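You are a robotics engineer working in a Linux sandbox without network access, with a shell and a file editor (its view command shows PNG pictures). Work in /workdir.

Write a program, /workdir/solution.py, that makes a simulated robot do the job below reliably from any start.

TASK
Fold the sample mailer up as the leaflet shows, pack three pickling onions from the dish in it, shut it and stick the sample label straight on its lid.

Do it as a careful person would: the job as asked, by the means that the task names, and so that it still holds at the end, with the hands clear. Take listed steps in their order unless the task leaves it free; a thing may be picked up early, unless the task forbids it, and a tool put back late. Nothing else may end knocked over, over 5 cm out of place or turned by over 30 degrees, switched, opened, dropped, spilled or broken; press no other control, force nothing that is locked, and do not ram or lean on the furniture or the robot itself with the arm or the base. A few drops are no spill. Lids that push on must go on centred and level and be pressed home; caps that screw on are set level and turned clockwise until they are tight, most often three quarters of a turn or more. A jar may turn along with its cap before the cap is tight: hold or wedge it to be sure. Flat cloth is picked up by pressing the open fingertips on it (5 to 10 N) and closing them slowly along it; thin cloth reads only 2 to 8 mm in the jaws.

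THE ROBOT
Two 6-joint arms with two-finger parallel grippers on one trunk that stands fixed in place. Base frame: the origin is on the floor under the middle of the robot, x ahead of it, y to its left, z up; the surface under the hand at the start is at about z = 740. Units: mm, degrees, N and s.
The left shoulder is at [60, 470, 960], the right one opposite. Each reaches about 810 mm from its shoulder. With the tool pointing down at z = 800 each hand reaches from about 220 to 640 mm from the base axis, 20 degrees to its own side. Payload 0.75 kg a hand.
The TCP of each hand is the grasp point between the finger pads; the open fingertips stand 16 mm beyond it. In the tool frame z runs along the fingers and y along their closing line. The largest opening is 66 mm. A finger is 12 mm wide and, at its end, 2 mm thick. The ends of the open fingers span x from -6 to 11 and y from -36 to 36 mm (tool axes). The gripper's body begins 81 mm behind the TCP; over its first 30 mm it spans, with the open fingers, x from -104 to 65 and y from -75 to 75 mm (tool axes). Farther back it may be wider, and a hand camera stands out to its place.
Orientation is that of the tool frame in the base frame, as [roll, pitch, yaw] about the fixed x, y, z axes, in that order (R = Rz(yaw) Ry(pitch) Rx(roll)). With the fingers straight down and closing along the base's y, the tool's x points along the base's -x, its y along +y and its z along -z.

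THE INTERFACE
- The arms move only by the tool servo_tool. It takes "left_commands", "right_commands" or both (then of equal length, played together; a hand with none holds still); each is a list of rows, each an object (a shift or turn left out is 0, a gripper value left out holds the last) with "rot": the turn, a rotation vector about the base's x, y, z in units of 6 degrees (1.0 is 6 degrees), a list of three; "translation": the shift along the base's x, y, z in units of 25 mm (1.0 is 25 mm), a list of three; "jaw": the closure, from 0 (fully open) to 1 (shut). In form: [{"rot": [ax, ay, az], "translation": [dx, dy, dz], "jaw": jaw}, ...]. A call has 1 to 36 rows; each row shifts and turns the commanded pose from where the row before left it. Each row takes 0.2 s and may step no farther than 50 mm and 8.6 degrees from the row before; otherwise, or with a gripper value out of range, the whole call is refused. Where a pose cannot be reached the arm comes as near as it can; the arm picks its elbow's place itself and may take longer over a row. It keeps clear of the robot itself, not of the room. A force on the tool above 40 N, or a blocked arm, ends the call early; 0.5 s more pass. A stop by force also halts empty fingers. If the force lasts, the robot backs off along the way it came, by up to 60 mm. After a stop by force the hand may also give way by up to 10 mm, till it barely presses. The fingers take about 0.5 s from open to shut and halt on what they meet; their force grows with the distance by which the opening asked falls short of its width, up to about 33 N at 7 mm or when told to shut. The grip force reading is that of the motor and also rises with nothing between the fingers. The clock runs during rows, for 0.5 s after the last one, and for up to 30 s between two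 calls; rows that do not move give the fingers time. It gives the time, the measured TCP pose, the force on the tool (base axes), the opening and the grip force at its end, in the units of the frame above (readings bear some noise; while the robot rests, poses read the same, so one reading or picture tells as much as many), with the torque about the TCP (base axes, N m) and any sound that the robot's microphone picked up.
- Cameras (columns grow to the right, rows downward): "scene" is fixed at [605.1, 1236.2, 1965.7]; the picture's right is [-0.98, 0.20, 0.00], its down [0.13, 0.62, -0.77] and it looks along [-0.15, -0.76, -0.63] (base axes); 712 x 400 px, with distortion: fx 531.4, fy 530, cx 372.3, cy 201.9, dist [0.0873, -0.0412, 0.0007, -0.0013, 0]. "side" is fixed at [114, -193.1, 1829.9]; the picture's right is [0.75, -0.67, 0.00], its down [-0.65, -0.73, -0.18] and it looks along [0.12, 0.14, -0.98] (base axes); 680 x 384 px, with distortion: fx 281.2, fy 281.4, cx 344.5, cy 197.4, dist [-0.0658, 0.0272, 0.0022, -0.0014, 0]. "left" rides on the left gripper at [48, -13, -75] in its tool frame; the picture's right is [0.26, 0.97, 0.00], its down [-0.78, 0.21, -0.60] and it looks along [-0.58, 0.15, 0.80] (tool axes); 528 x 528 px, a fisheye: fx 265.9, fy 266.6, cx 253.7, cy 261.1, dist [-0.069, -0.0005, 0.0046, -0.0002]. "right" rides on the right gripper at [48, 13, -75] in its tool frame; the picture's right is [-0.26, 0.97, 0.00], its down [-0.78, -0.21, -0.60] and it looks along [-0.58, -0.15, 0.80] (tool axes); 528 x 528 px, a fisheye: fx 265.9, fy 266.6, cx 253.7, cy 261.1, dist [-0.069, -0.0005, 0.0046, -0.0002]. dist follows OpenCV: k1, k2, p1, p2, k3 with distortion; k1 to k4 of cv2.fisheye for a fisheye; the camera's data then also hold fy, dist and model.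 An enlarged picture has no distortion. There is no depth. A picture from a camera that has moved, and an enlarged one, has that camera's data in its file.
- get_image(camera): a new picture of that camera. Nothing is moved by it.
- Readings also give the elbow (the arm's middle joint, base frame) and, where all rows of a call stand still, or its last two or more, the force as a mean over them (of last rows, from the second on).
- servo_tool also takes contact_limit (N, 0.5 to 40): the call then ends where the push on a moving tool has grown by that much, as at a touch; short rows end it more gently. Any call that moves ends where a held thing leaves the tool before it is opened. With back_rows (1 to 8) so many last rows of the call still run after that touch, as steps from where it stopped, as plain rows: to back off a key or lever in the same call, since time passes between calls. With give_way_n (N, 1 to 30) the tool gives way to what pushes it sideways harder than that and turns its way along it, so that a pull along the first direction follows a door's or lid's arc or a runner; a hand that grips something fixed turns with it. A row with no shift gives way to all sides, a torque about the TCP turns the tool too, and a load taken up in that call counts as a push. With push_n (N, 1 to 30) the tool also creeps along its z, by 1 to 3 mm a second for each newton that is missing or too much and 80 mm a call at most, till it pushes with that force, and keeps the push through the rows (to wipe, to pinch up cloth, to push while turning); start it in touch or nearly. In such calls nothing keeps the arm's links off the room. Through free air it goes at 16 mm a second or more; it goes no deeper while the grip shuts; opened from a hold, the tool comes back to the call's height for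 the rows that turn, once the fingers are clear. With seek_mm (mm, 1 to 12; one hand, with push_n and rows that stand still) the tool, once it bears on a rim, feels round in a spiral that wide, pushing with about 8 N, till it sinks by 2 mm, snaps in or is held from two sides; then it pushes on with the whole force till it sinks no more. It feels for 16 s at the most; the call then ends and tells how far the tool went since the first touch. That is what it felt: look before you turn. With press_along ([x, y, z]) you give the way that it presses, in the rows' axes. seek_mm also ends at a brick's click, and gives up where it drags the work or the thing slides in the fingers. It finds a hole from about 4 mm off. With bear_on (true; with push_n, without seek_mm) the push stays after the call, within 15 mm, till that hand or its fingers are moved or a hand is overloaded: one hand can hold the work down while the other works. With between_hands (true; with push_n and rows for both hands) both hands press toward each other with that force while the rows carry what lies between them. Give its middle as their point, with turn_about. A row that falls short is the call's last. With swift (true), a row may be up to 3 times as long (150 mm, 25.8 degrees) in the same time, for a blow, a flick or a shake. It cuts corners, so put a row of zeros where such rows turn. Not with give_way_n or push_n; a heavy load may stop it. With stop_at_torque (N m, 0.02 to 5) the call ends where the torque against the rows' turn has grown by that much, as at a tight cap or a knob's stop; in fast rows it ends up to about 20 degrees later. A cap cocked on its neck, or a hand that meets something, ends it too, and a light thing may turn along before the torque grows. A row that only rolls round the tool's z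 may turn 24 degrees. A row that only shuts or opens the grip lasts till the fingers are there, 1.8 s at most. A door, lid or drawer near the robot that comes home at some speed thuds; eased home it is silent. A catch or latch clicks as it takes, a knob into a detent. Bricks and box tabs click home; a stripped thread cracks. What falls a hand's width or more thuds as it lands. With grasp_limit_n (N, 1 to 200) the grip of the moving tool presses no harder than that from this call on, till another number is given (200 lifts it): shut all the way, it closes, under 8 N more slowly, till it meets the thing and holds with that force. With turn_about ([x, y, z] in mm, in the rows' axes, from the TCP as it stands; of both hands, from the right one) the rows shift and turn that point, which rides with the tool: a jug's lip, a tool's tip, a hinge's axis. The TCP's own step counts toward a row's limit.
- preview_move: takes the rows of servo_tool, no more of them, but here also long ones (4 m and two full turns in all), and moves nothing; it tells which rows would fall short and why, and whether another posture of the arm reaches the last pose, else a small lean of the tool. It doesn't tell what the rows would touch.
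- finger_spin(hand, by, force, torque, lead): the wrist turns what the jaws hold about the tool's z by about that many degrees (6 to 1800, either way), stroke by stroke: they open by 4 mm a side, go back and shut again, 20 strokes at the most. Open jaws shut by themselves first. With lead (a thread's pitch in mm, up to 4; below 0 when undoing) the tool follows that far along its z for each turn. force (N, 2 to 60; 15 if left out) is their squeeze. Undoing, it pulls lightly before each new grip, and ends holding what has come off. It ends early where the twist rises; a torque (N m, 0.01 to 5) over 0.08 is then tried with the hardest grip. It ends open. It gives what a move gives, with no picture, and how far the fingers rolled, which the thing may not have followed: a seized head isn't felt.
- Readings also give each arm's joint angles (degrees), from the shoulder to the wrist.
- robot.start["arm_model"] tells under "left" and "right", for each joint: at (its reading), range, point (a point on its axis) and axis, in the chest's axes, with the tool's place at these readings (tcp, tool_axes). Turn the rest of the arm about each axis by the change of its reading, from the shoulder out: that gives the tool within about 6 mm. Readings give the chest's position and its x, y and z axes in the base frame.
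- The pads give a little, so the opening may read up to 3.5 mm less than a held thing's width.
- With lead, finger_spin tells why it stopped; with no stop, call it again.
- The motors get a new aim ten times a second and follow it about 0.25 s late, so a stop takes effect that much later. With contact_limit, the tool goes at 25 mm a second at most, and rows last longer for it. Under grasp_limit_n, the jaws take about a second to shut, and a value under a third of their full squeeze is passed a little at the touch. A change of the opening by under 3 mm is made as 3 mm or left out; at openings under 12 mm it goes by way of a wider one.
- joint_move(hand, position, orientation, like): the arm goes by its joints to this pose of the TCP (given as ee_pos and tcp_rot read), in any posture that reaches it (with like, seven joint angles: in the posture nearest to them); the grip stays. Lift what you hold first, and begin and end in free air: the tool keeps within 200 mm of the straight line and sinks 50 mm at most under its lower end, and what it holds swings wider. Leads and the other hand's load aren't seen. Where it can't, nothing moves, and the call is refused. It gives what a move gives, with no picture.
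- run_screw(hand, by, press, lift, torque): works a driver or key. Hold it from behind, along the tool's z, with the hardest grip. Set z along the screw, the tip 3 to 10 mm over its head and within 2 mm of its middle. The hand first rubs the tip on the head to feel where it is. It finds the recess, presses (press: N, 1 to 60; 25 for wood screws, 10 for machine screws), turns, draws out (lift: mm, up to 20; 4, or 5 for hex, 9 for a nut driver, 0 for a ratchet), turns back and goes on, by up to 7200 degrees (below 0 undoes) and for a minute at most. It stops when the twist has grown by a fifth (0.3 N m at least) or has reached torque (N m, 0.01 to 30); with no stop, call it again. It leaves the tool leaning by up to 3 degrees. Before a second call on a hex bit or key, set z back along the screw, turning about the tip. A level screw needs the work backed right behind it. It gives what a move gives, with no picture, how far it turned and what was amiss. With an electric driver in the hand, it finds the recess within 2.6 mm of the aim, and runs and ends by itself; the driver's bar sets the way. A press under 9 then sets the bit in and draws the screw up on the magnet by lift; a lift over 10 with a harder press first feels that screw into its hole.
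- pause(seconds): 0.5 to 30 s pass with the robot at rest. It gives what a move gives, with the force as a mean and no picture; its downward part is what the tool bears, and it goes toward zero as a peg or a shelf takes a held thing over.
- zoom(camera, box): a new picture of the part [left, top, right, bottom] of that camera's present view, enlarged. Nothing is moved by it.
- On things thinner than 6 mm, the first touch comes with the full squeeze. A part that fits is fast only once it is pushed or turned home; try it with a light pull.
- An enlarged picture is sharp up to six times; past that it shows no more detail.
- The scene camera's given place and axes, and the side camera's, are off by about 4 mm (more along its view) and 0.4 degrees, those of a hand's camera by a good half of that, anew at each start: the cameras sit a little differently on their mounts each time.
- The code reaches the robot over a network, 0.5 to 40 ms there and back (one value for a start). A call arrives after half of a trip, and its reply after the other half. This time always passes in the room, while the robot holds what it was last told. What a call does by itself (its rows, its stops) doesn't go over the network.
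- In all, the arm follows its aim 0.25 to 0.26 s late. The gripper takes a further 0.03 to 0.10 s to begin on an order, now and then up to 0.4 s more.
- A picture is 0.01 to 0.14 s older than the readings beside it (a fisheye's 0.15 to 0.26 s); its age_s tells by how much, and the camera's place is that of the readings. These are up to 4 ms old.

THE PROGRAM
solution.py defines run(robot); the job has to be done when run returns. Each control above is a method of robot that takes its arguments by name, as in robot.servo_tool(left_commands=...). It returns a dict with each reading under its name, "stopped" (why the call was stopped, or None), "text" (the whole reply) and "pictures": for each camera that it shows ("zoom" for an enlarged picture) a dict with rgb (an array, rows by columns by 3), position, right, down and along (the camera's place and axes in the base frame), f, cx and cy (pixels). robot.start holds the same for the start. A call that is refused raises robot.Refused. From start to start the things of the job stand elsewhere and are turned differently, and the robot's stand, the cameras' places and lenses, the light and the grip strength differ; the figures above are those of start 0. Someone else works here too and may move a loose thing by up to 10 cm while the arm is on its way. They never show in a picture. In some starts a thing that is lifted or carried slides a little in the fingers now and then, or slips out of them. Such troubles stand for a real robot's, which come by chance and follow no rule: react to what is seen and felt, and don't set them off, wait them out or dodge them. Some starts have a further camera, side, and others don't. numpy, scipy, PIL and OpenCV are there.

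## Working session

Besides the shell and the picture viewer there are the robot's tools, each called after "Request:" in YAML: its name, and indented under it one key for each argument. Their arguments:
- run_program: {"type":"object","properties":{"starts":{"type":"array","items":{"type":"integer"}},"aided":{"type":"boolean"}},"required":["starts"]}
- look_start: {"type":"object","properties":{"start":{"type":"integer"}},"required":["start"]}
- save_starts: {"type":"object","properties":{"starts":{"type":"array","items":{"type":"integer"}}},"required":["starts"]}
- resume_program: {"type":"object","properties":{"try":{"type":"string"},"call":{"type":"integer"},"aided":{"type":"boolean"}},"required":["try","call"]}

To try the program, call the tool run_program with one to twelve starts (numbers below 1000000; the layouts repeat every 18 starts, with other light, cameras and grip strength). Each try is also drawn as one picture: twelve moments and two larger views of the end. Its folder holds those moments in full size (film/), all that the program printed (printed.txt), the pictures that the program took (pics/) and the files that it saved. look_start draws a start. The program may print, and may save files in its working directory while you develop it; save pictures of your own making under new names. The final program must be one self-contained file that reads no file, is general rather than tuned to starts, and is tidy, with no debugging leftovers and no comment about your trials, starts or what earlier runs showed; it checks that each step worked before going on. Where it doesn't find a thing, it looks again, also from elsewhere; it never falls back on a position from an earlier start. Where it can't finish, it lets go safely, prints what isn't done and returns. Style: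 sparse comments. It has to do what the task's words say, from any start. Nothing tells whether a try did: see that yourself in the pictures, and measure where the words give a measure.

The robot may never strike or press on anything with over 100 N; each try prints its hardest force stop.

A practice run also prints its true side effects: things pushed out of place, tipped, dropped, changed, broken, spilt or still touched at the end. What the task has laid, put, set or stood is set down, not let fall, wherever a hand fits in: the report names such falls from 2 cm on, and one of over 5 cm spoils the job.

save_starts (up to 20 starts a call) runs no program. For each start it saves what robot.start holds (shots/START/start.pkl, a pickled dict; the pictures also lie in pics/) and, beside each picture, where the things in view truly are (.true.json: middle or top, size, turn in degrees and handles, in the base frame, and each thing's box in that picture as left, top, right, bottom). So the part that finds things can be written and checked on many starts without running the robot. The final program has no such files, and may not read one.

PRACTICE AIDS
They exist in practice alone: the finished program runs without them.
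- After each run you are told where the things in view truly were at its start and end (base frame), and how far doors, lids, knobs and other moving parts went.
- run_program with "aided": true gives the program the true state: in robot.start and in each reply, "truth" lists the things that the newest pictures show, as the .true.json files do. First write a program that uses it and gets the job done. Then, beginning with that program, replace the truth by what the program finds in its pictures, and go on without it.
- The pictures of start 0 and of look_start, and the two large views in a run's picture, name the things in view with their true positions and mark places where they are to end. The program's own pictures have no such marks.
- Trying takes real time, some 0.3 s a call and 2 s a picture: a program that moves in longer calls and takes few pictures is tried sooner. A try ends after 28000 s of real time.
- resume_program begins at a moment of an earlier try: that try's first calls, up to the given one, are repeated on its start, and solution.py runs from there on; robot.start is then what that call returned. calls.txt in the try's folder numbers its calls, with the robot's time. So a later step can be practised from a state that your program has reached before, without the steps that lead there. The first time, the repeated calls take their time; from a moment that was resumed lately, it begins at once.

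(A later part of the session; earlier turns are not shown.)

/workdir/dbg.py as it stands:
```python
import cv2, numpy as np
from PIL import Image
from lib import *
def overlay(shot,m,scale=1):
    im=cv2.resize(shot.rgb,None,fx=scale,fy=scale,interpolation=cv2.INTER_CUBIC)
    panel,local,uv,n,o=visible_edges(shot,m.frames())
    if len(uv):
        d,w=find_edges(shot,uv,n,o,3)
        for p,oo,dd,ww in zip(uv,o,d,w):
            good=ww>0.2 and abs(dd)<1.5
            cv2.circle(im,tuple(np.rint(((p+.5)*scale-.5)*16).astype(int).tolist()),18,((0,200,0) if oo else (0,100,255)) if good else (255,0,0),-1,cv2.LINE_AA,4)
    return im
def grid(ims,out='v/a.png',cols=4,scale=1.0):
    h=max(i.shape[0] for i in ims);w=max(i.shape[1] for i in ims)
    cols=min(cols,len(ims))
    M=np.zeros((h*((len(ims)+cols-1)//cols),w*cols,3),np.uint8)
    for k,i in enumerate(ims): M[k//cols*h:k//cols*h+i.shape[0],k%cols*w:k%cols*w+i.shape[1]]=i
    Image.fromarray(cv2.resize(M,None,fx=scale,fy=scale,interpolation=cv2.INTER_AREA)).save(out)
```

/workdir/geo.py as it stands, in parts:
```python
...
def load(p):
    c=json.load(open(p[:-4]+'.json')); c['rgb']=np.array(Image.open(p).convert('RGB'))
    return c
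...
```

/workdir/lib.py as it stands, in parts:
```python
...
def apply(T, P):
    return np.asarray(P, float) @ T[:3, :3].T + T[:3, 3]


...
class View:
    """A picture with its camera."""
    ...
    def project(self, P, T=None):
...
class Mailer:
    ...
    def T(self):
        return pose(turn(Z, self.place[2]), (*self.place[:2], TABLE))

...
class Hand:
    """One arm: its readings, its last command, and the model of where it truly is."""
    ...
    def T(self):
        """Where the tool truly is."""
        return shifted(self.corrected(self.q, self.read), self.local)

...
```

View /workdir/v/a.png

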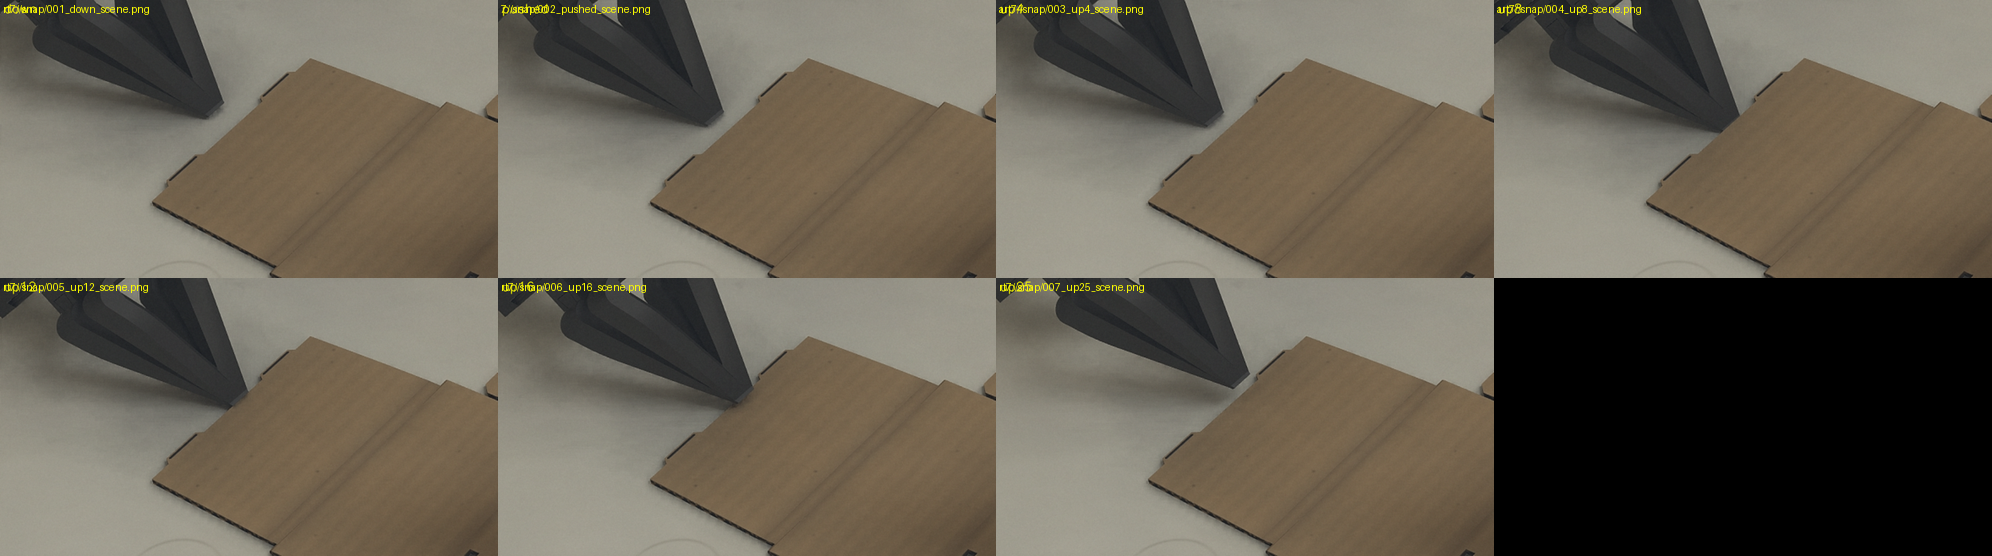

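```bash
cd /workdir; cat > t.py <<'E'
from dbg import *
import pickle,geo
np.set_printoptions(precision=2,suppress=True,linewidth=200)
REC=pickle.load(open('runs/009_start7/rec.pkl','rb'))
for name in ('left','right'):
    tau=np.array([J[:3].T@F/1000/np.radians(1)+J[3:].T@m for n,qc,q,F,m,J,C,Rd in REC if n==name])
    dq=np.array([qc-q for n,qc,q,F,m,J,C,Rd in REC if n==name])
    for a,b in list(zip(tau,dq))[::2]: print(name,a,b)
ims=[]
for s in (1,3,7,12):
  st=pickle.load(open(f'shots/{s}/start.pkl','rb'))
  for h in ('right',):
    v=View(st['pictures'][h]);H=Hand(h,st)
    im=cv2.resize(v.rgb,None,fx=8,fy=8,interpolation=cv2.INTER_CUBIC)
    for y in (-33,33):
        for x,z,c in ((-6,16,(255,0,0)),(11,16,(255,0,0)),(-3.5,8,(0,255,0)),(8.5,8,(0,255,0)),(-3.5,12,(0,0,255)),(8.5,12,(0,0,255))):
            p=v.project(apply(H.read,(x,y,z)));cv2.circle(im,tuple(np.rint((p+.5)*8-.5).astype(int).tolist()),4,c,-1)
    ims.append(np.vstack([im[205*8:265*8,145*8:205*8],im[165*8:225*8,305*8:365*8]]))
grid(ims,scale=.8)
E
python3 t.py
```

```text
left [-0.28 -0.01  1.99 -0.14  1.07 -0.07] [-0.4   0.57 -0.9   1.59 -0.2  -1.52]
left [0.25 0.76 1.39 0.17 0.68 0.03] [-0.44  0.21 -1.18  0.76  0.6  -0.67]
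left [-0.03  1.25  0.95  0.03  0.15  0.01] [-0.26 -0.42 -1.03  0.61  0.43 -0.3 ]
left [-0.53 -1.93 -0.61 -0.11  0.4   0.03] [-0.16  0.8  -1.09  0.66  0.36 -0.73]
left [-0.12 -2.78 -0.63  0.04  0.55  0.03] [-0.16  0.8  -1.09  0.76  0.36 -0.73]
left [-0.25 -3.2  -0.84 -0.01  0.55  0.03] [-0.16  0.8  -1.09  0.76  0.36 -0.73]
left [-0.52 -3.61 -1.01 -0.14  0.51 -0.  ] [-0.16  0.8  -1.09  0.76  0.36 -0.73]
left [-0.13 -2.84 -0.67  0.03  0.54  0.04] [-0.16  0.8  -1.09  0.76  0.36 -0.73]
left [ 0.23 -3.21 -0.86  0.14  0.54  0.02] [-0.16  0.8  -1.09  0.76  0.36 -0.73]
right [-0.59 -0.32 -0.64  0.15 -0.27  0.04] [ 0.53 -0.23 -0.12 -0.63 -1.   -0.33]
right [-0.41 -0.93 -1.53  0.37 -0.55 -0.02] [ 0.47  0.05 -0.13 -0.56 -0.68 -0.42]
right [ 0.89  1.    2.39 -0.51  1.23  0.04] [ 0.39 -0.04 -0.8  -0.84 -0.46  0.07]
right [ 1.08  0.17  2.46 -0.47  2.03 -0.01] [ 0.33  0.58 -1.01 -0.56 -0.9  -0.2 ]
right [-1.81 -1.92 -2.16  0.19 -0.67 -0.03] [ 0.93  0.09 -0.15 -0.45 -0.96  0.  ]
right [-3.17 -3.48 -3.34  0.29 -0.81 -0.06] [ 1.92 -0.03  0.08 -0.41 -1.31 -0.01]
right [-3.56 -2.13 -3.68  0.2  -1.92 -0.05] [ 2.27 -0.43 -0.01 -0.54 -0.91 -0.02]
right [-2.29  0.75 -2.77  0.1  -2.86  0.04] [ 1.07 -1.1  -0.22 -0.65 -0.47  0.07]
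right [-1.53  0.93 -2.88  0.41 -2.94 -0.  ] [ 0.47 -1.1  -0.44 -0.89 -0.45  0.17]
```

View /workdir/v/a.png

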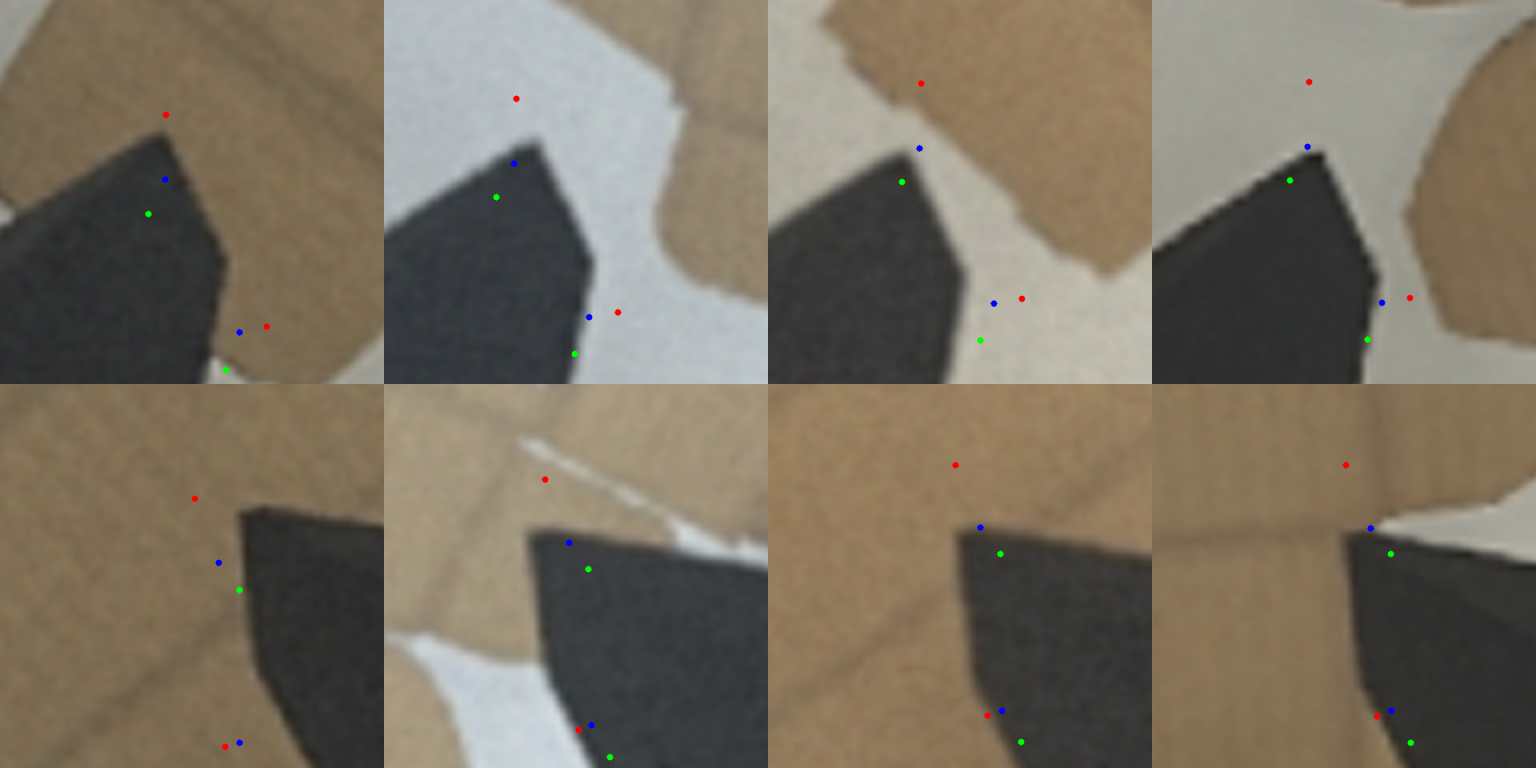

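```bash
cd /workdir; ls; ls runs; wc -l src/*.py exp/*.py
```

```text
dbg.py
exp
geo.py
last.sh
lib.py
mk.sh
mont.py
pics
runs
shots
solution.py
src
start0
summ.py
t.py
v
002_start1
003_start0
004_start0
005_start5
006_start12
007_start1
007_start12
008_start7
009_start7
   72 src/a_head.py
   68 src/b_cam.py
   87 src/c_model.py
  203 src/d_fit.py
  108 src/e_arm.py
   86 src/f_rig.py
   80 exp/dev.py
   21 exp/e1.py
   19 exp/e2.py
   15 exp/e3.py
   19 exp/e4.py
   42 exp/rig0.py
  820 total
```

```bash
cd /workdir; cat src/a_head.py src/b_cam.py src/c_model.py src/d_fit.py
```

```text
"""Fold the sample mailer, pack three onions in it, shut it and label it."""
import cv2
import numpy as np
from scipy import ndimage
from scipy.optimize import least_squares
from scipy.spatial.transform import Rotation, Slerp

TABLE = 740.0
X, Y, Z = np.eye(3)


class Failed(Exception):
    pass


class OutOfReach(Failed):
    pass


def vec(*a):
    return np.array(a, float)


def unit(v):
    v = np.asarray(v, float)
    return v / np.linalg.norm(v)


def turn(axis, degrees):
    return Rotation.from_rotvec(unit(axis) * np.radians(degrees)).as_matrix()


def rotvec(R):
    return np.degrees(Rotation.from_matrix(R).as_rotvec())


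def from_rotvec(v):
    return Rotation.from_rotvec(np.radians(v)).as_matrix()


def pose(R=np.eye(3), p=(0, 0, 0)):
    T = np.eye(4)
    T[:3, :3], T[:3, 3] = R, p
    return T


def apply(T, P):
    return np.asarray(P, float) @ T[:3, :3].T + T[:3, 3]


def inv(T):
    return pose(T[:3, :3].T, -T[:3, :3].T @ T[:3, 3])


def wrap(a):
    return (a + 180) % 360 - 180


def sin(a):
    return np.sin(np.radians(a))


def cos(a):
    return np.cos(np.radians(a))


def aim(z, x):
    """Tool axes with the fingers along z and the camera's side toward x."""
    z = unit(z)
    x = unit(x - np.dot(x, z) * z)
    return np.column_stack([x, np.cross(z, x), z])


class View:
    """A picture with its camera."""

    def __init__(self, picture):
        self.rgb = picture["rgb"]
        axes = np.column_stack([picture["right"], picture["down"], picture["along"]])
        self.T = pose(Rotation.from_matrix(axes).as_matrix(), picture["position"])
        self.f = vec(picture["f"], picture.get("fy", picture["f"]))
        self.c = vec(picture["cx"], picture["cy"])
        self.k = picture.get("dist")
        self.fisheye = picture.get("model") == "fisheye"

    def project(self, P, T=None):
        q = apply(inv(self.T if T is None else T), P)
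        x, y, z = q[..., 0], q[..., 1], q[..., 2]
        k = self.k
        if self.fisheye:
            r = np.hypot(x, y) + 1e-9
            t = np.minimum(np.arctan2(r, z), 1.6)
            s = t * t
            g = t * (1 + s * (k[0] + s * (k[1] + s * (k[2] + s * k[3])))) / r
            u, v = x * g, y * g
        else:
            z = np.maximum(z, 1e-3)
            u, v = np.clip(x / z, -1.8, 1.8), np.clip(y / z, -1.8, 1.8)
            if k is not None:
                s = u * u + v * v
                g = 1 + np.minimum(s, 2) * (k[0] + np.minimum(s, 2) * k[1])
                u, v = (u * g + 2 * k[2] * u * v + k[3] * (s + 2 * u * u),
                        v * g + k[2] * (s + 2 * v * v) + 2 * k[3] * u * v)
        return np.stack([u, v], -1) * self.f + self.c

    def rays(self, pixels, T=None):
        q = (np.asarray(pixels, float).reshape(-1, 2) - self.c) / self.f
        if self.fisheye:
            k, d = self.k, np.linalg.norm(q, axis=1) + 1e-9
            t = d.copy()
            for _ in range(12):
                s = t * t
                t = d / (1 + s * (k[0] + s * (k[1] + s * (k[2] + s * k[3]))))
            r = np.column_stack([q * (np.sin(t) / d)[:, None], np.cos(t)])
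        else:
            if self.k is not None:
                q = cv2.undistortPoints(q[:, None], np.eye(3), np.array(self.k, float))[:, 0]
            r = np.column_stack([q, np.ones(len(q))])
            r /= np.linalg.norm(r, axis=1)[:, None]
        return r @ (self.T if T is None else T)[:3, :3].T

    def on_level(self, pixels, z):
        r, o = self.rays(pixels), self.T[:3, 3]
        return o + r * ((z - o[2]) / r[:, 2])[:, None]

    def inside(self, uv, margin=3):
        h, w = self.rgb.shape[:2]
        ok = (uv[..., 0] > margin) & (uv[..., 0] < w - 1 - margin)
        ok &= (uv[..., 1] > margin) & (uv[..., 1] < h - 1 - margin)
        if self.fisheye:
            ok &= np.linalg.norm((uv - self.c) / self.f, axis=-1) < 0.98
        return ok


def sample(image, uv):
    uv = np.asarray(uv, np.float32)
    flat = uv.reshape(-1, uv.shape[-2], 2)
    out = cv2.remap(image, flat[..., 0], flat[..., 1], cv2.INTER_LINEAR)
    return out.reshape(uv.shape[:-1] + image.shape[2:])


CARD = 3.0


def blank_panels():
    """Panels of the flat blank: parent, a point on the crease, the way out, outline."""
    def both(half):
        return half + [(-u, v) for u, v in half[::-1]]

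    notch = [(10 * cos(a), -121.4 + 10 * sin(a)) for a in (0, 30, 60, 89)]
    panels = {
        "base": (None, (0, 0), (0, 1), both([(98.3, -56.5), (98.3, 56.5)])),
        "front": ("base", (0, -56.5), (0, -1), both(notch[::-1] + [(95, -121.4), (95, -56.5)])),
        "back": ("base", (0, 56.5), (0, 1), both([(95, 56.5), (95, 121.4)])),
        "lid": ("back", (0, 121.4), (0, 1), both([(87.3, 121.4), (87.3, 231.2)])),
        "tuck": ("lid", (0, 231.2), (0, 1), both(
            [(82.3, 231.2), (82.3, 268), (80.3, 277), (76, 283), (70, 287.5), (62, 289.3)])),
    }
    ear = [(95, 58.8), (143.5, 58.8), (147, 62), (147, 103), (123.5, 117.6), (95, 119)]
    wing = [(87.3, 123), (101.7, 126.7), (113.3, 133.7), (123.3, 143), (135, 156.3),
            (142.5, 170), (142.5, 203.5), (87.3, 223.3)]
    for s, side in ((1, "R"), (-1, "L")):
        for name, parent, u, outline in (
                ("outer", "base", 98.3, [(98.3, -57.7), (163.2, -57.7), (163.2, 57.7), (98.3, 57.7)]),
                ("top", "outer" + side, 163.2, [(163.2, -54), (170.1, -53.6), (170.1, 53.6), (163.2, 54)]),
                ("inner", "top" + side, 170.1, [(170.1, -53.6), (234.3, -50.7), (234.3, 50.7), (170.1, 53.6)]),
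                ("backear", "back", 95, ear),
                ("frontear", "front", 95, [(a, -b) for a, b in ear[::-1]]),
                ("wing", "lid", 87.3, wing)):
            panels[name + side] = (parent, (s * u, 0), (s, 0), [(s * a, b) for a, b in outline[::s]])
    return panels


PANELS = blank_panels()
CREASES = list(PANELS)[1:]


def panel_frames(angles):
    """Where each panel lies in the mailer's frame (u right, v back, w up from the table)."""
    frames = {"base": pose(p=(0, 0, CARD / 2))}
    for name in CREASES:
        parent, at, out, _ = PANELS[name]
        c, s = cos(angles.get(name, 0)), sin(angles.get(name, 0))
        d, p = vec(*out, 0), vec(*at, 0)
        R = np.eye(3) + (c - 1) * (np.outer(d, d) + np.outer(Z, Z)) + s * (np.outer(Z, d) - np.outer(d, Z))
        frames[name] = frames[parent] @ pose(R, p - R @ p)
    return frames


def in_outline(name, q, margin=0.0):
    mask = OUTLINE_DEPTH[name]
    i = np.clip(np.rint(q[..., 1] + 130).astype(int), 0, mask.shape[0] - 1)
    j = np.clip(np.rint(q[..., 0] + 245).astype(int), 0, mask.shape[1] - 1)
    return mask[i, j] > margin


def outline_depth(outline):
    mask = np.zeros((430, 490), np.uint8)
    cv2.fillPoly(mask, [np.rint((np.array(outline) + (245, 130)) * 16).astype(np.int32)], 1, shift=4)
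    return (ndimage.distance_transform_edt(mask) - ndimage.distance_transform_edt(1 - mask)).astype(np.float32)


OUTLINE_DEPTH = {name: outline_depth(p[3]) for name, p in PANELS.items()}


def edge_points(step=5.0):
    """Points along the panels' borders: panel, place, outward normal, and the panel beyond, if any."""
    rows = []
    for k, (name, (parent, _, _, outline)) in enumerate(PANELS.items()):
        outline = np.array(outline, float)
        joined = [n for n, p in PANELS.items() if p[0] == name or n == parent]
        for a, b in zip(outline, np.roll(outline, -1, 0)):
            length = np.linalg.norm(b - a)
            if length < 4.5:
                continue
            n = vec(b[1] - a[1], a[0] - b[0]) / length
            count = max(1, int(length / step))
            for t in (np.arange(count) + 0.5) / count:
                p = a + t * (b - a)
                beyond = [list(PANELS).index(m) for m in joined if in_outline(m, p + 2 * n)]
                rows.append((k, *p, 0, *n, 0, beyond[0] if beyond else -1))
    rows = np.array(rows)
    return rows[:, 0].astype(int), rows[:, 1:4], rows[:, 4:7], rows[:, 7].astype(int)


EDGE_PANEL, EDGE_AT, EDGE_OUT, EDGE_BEYOND = edge_points()


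class Shot(View):
    """A view prepared for finding card in it, with what is known of its camera's error."""

    def __init__(self, picture, source=None, sigma=(0.7, 0.2)):
        super().__init__(picture)
        self.given, self.source, self.sigma = self.T, source, np.repeat(sigma, 3)
        self.state = source.state() if source else None
        self.place()
        self.balance()

    def place(self):
        """Puts the camera where the calibration of its source says."""
        self.start, self.pivot, self.basis = self.given, self.given[:3, 3], None
        if self.source:
            self.start, self.pivot, self.basis = self.source.camera(self.given, self.state)
        self.T, self.error = self.start, np.zeros(6)

    def balance(self):
        grid = np.mgrid[190:620:8, -480:480:8, TABLE:TABLE + 1].reshape(3, -1).T
        uv = self.project(grid)
        rgb = cv2.GaussianBlur(self.rgb.astype(np.float32), (0, 0), 0.7)
        seen = sample(rgb, uv[None])[0][self.inside(uv)]
        if len(seen) < 30:
            seen = rgb[::8, ::8].reshape(-1, 3)
        seen = seen[seen[:, 2] >= np.percentile(seen[:, 2], 97) * 0.75]
        self.colour = c = rgb / np.maximum(np.median(seen, 0), 1)
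        self.light = c.mean(2)
        self.warm = c[..., 0] - c[..., 2]
        soft = cv2.GaussianBlur(c, (0, 0), 0.8)
        self.ratio = 2 * (soft[..., 0] - soft[..., 2]) / (soft[..., 0] + soft[..., 2] + 0.08)
        self.card = np.clip((self.ratio - 0.2) / 0.16, 0, 1)
        self.clear = (1 - self.card) * np.clip((self.light - 0.33) / 0.12, 0, 1)

    def moved(self, error):
        R = from_rotvec(error[3:])
        return pose(R, self.pivot + error[:3] - R @ self.pivot) @ self.start


class Mailer:
    """Where the mailer stands and how far each crease is folded."""

    def __init__(self, x, y, yaw, angles=None):
        self.place = vec(x, y, yaw)
        self.angles = dict.fromkeys(CREASES, 0.0)
        self.angles.update(angles or {})

    def copy(self):
        return Mailer(*self.place, self.angles)

    @property
    def T(self):
        return pose(turn(Z, self.place[2]), (*self.place[:2], TABLE))

    def frames(self):
        T = self.T
        return np.array([T @ F for F in panel_frames(self.angles).values()])


def first_hit(frames, origin, points, skip):
    """For each line of sight, the nearest panel crossed and how far along (1 is at the point)."""
    near, which = np.full(len(points), np.inf), np.full(len(points), -1)
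    for k, name in enumerate(PANELS):
        to_panel = inv(frames[k])
        o = apply(to_panel, origin)
        d = apply(to_panel, points) - o
        t = -o[2] / np.where(np.abs(d[:, 2]) < 1e-9, 1e-9, d[:, 2])
        hit = (t > 0) & (t < near) & (skip != k) & in_outline(name, o + d * t[:, None])
        near[hit], which[hit] = t[hit], k
    return near, which


def visible_edges(shot, frames):
    """Model edges in view: panel, point on it, pixel, pixel normal, whether on the outline."""
    eye = shot.T[:3, 3]
    facing = np.einsum("ki,ki->k", frames[:, :3, 2], eye - frames[:, :3, 3])
    F = frames[EDGE_PANEL]
    local = EDGE_AT + np.outer(np.sign(facing)[EDGE_PANEL] * CARD / 2, Z)
    crease = EDGE_BEYOND >= 0
    local[crease] += EDGE_OUT[crease] * 1.0
    P = np.einsum("kij,kj->ki", F[:, :3, :3], local) + F[:, :3, 3]
    out = np.einsum("kij,kj->ki", F[:, :3, :3], EDGE_OUT)
    along = np.cross(F[:, :3, 2], out)
    uv = shot.project(P)
    t = shot.project(P + along * 0.5) - uv
    n = np.column_stack([t[:, 1], -t[:, 0]]) / (np.linalg.norm(t, axis=1)[:, None] + 1e-9)
    spread = np.einsum("ki,ki->k", n, shot.project(P + out) - uv)
    n *= np.sign(spread)[:, None]
    distance = np.linalg.norm(P - eye, axis=1)
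    near, _ = first_hit(frames, eye, P - out * 2, EDGE_PANEL)
    ok = shot.inside(uv, 6) & ((1 - near) * distance < 4) & (np.abs(spread) > 0.1)
    ok &= np.abs(facing[EDGE_PANEL]) / distance > 0.12
    beside = eye + shot.rays(uv + n * 5) * distance[:, None]
    near, behind = first_hit(frames, eye, beside, EDGE_PANEL)
    near2, _ = first_hit(frames, eye, eye + shot.rays(uv + n * 2.5) * distance[:, None], EDGE_PANEL)
    outline = (behind < 0) & ~np.isfinite(near2)
    bent = np.einsum("ki,ki->k", F[:, :3, 2], frames[behind][:, :3, 2]) < 0.9
    gap = np.abs(np.einsum("ki,ki->k", frames[behind][:, :3, 2], P - frames[behind][:, :3, 3]))
    inner = (behind >= 0) & ((gap > 7) | (crease & bent & (behind == EDGE_BEYOND)))
    outline &= ~crease | (np.einsum("ki,ki->k", F[:, :3, 2], frames[EDGE_BEYOND][:, :3, 2]) < 0.9)
    ok &= outline | inner
    return EDGE_PANEL[ok], local[ok], uv[ok], n[ok], outline[ok]


def find_edges(shot, uv, n, outline, reach):
    """How far along each normal the edge shows in the picture, and how surely."""
    d = np.arange(-reach - 7, reach + 8)
    side = np.column_stack([-n[:, 1], n[:, 0]])
    line = uv[:, None] + n[:, None] * d[None, :, None]
    valid = shot.inside(line, 1)
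    stack = np.dstack([shot.card, shot.clear, shot.warm, np.log(shot.colour[..., 0] + 0.05)])
    profile = sum(sample(stack, line + side[:, None] * k) for k in (-1.5, 0, 1.5)) / 3
    card, clear, warm, red = np.moveaxis(profile, -1, 0)

    def window(a, first, last):
        return sum(np.roll(a, -k, 1) for k in range(first, last + 1)) / (last - first + 1)

    fall = (np.roll(warm, 1, 1) - np.roll(warm, -1, 1)) / (window(warm, -4, -2).clip(0.03) + 0.02)
    rim = window(card * valid, -4, -2) * window(clear * valid, 3, 5) * np.clip(fall, 0, 1) / 0.4
    step = np.abs(np.roll(red, 1, 1) - np.roll(red, -1, 1))
    fold = window(card * valid, -5, -2) * window(card * valid, 2, 5) * np.clip(step / 0.16, 0, 1.5) * 0.7
    score = np.where(outline[:, None], rim, fold)[:, 6:-6]
    d = d[6:-6]
    best = np.argmax(np.minimum(score[:, 1:-1], 1) * (1 - 0.5 * (d[1:-1] / (reach + 1.0)) ** 2)
                     + 0.01 * score[:, 1:-1], 1) + 1
    k = np.arange(len(uv))
    for _ in range(2):
        best = np.clip(best + np.argmax([score[k, best + j] for j in (-1, 0, 1)], 0) - 1, 1, len(d) - 2)
    a, b, c = score[k, best - 1], score[k, best], score[k, best + 1]
    shift = np.clip(0.5 * (c - a) / np.maximum(2 * b - a - c, 1e-6), -0.5, 0.5)
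    weight = np.clip((b - 0.25) / 0.35, 0, 1) * np.where(outline, 1, 0.5)
    return d[best] + shift, weight


def fit(mailer, shots, place_sigma=(5, 5, 2), free=None, reaches=(24, 14, 8, 4, 3), learn=False):
    """Moves the model and the cameras till the edges match. free: crease -> doubt in degrees."""
    free = free or {}
    names = list(free)
    count = 3 + len(names)
    prior = np.r_[mailer.place, [mailer.angles[c] for c in names], np.zeros(6 * len(shots))]
    sigma = np.concatenate([place_sigma, list(free.values())] + [s.sigma for s in shots])
    spread = np.diag(sigma ** 2.0)
    bases = {}
    for i, shot in enumerate(shots):
        if shot.source:
            B = bases.setdefault(shot.source, np.zeros((len(sigma), shot.basis.shape[1])))
            B[count + 6 * i:count + 6 * i + 6] = shot.basis
    for source, B in bases.items():
        spread += B @ source.spread @ B.T
    stiffness = np.linalg.inv(spread)
    x = np.concatenate([prior[:count]] + [s.error for s in shots])

    def model(x):
        return Mailer(*x[:3], {**mailer.angles, **dict(zip(names, x[3:count]))})

    def world(frames, panel, local):
        F = frames[panel]
        return np.einsum("kij,kj->ki", F[:, :3, :3], local) + F[:, :3, 3]

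    for reach in reaches:
        frames = model(x).frames()
        nudged = [model(x + 0.05 * e).frames() for e in np.eye(len(x))[:count]]
        rows = []
        for i, shot in enumerate(shots):
            mine = slice(count + 6 * i, count + 6 * i + 6)
            shot.T = shot.moved(x[mine])
            panel, local, uv, n, outline = visible_edges(shot, frames)
            shot.matches = None
            if not len(uv):
                continue
            d, w = find_edges(shot, uv, n, outline, reach)
            J = np.zeros((len(uv), len(x)))
            for j in range(count):
                J[:, j] = np.sum(n * (shot.project(world(nudged[j], panel, local)) - uv), 1) / 0.05
            P = world(frames, panel, local)
            for j, e in enumerate(np.eye(6)):
                J[:, mine.start + j] = np.sum(n * (shot.project(P, shot.moved(x[mine] + 0.05 * e)) - uv), 1) / 0.05
            shot.matches = (uv, n, d, w, outline, panel)
            rows.append((J, d, w))
        if not rows:
            break
        J, d, w = (np.concatenate(a) for a in zip(*rows))
        step = np.zeros(len(x))
        for scale in (0.6, 0.4, 0.25, 0.25):
            scale = max(reach * scale, 1.0)
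            W = w / (1 + ((d - J @ step) / scale) ** 2) ** 2 / (9 + 2 * scale ** 2)
            H = J.T @ (J * W[:, None]) + stiffness
            step = np.linalg.solve(H, J.T @ (W * d) + stiffness @ (prior - x))
        x = x + step
    found = model(x)
    found.doubt = dict(zip(["x", "y", "yaw"] + names, np.sqrt(np.diag(np.linalg.inv(H))))) if rows else {}
    found.support = float(np.sum(w * (np.abs(d - J @ step) < 1.5))) if rows else 0.0
    found.cost = float((x - prior) @ stiffness @ (x - prior))
    for i, shot in enumerate(shots):
        shot.error = x[count + 6 * i:count + 6 * i + 6]
        shot.T = shot.moved(shot.error)
    if learn and rows:
        for source, B in bases.items():
            gain = source.spread @ B.T @ stiffness
            source.errors = source.errors + gain @ (x - prior)
            source.spread = source.spread - gain @ (spread - np.linalg.inv(H)) @ gain.T
    return found
```

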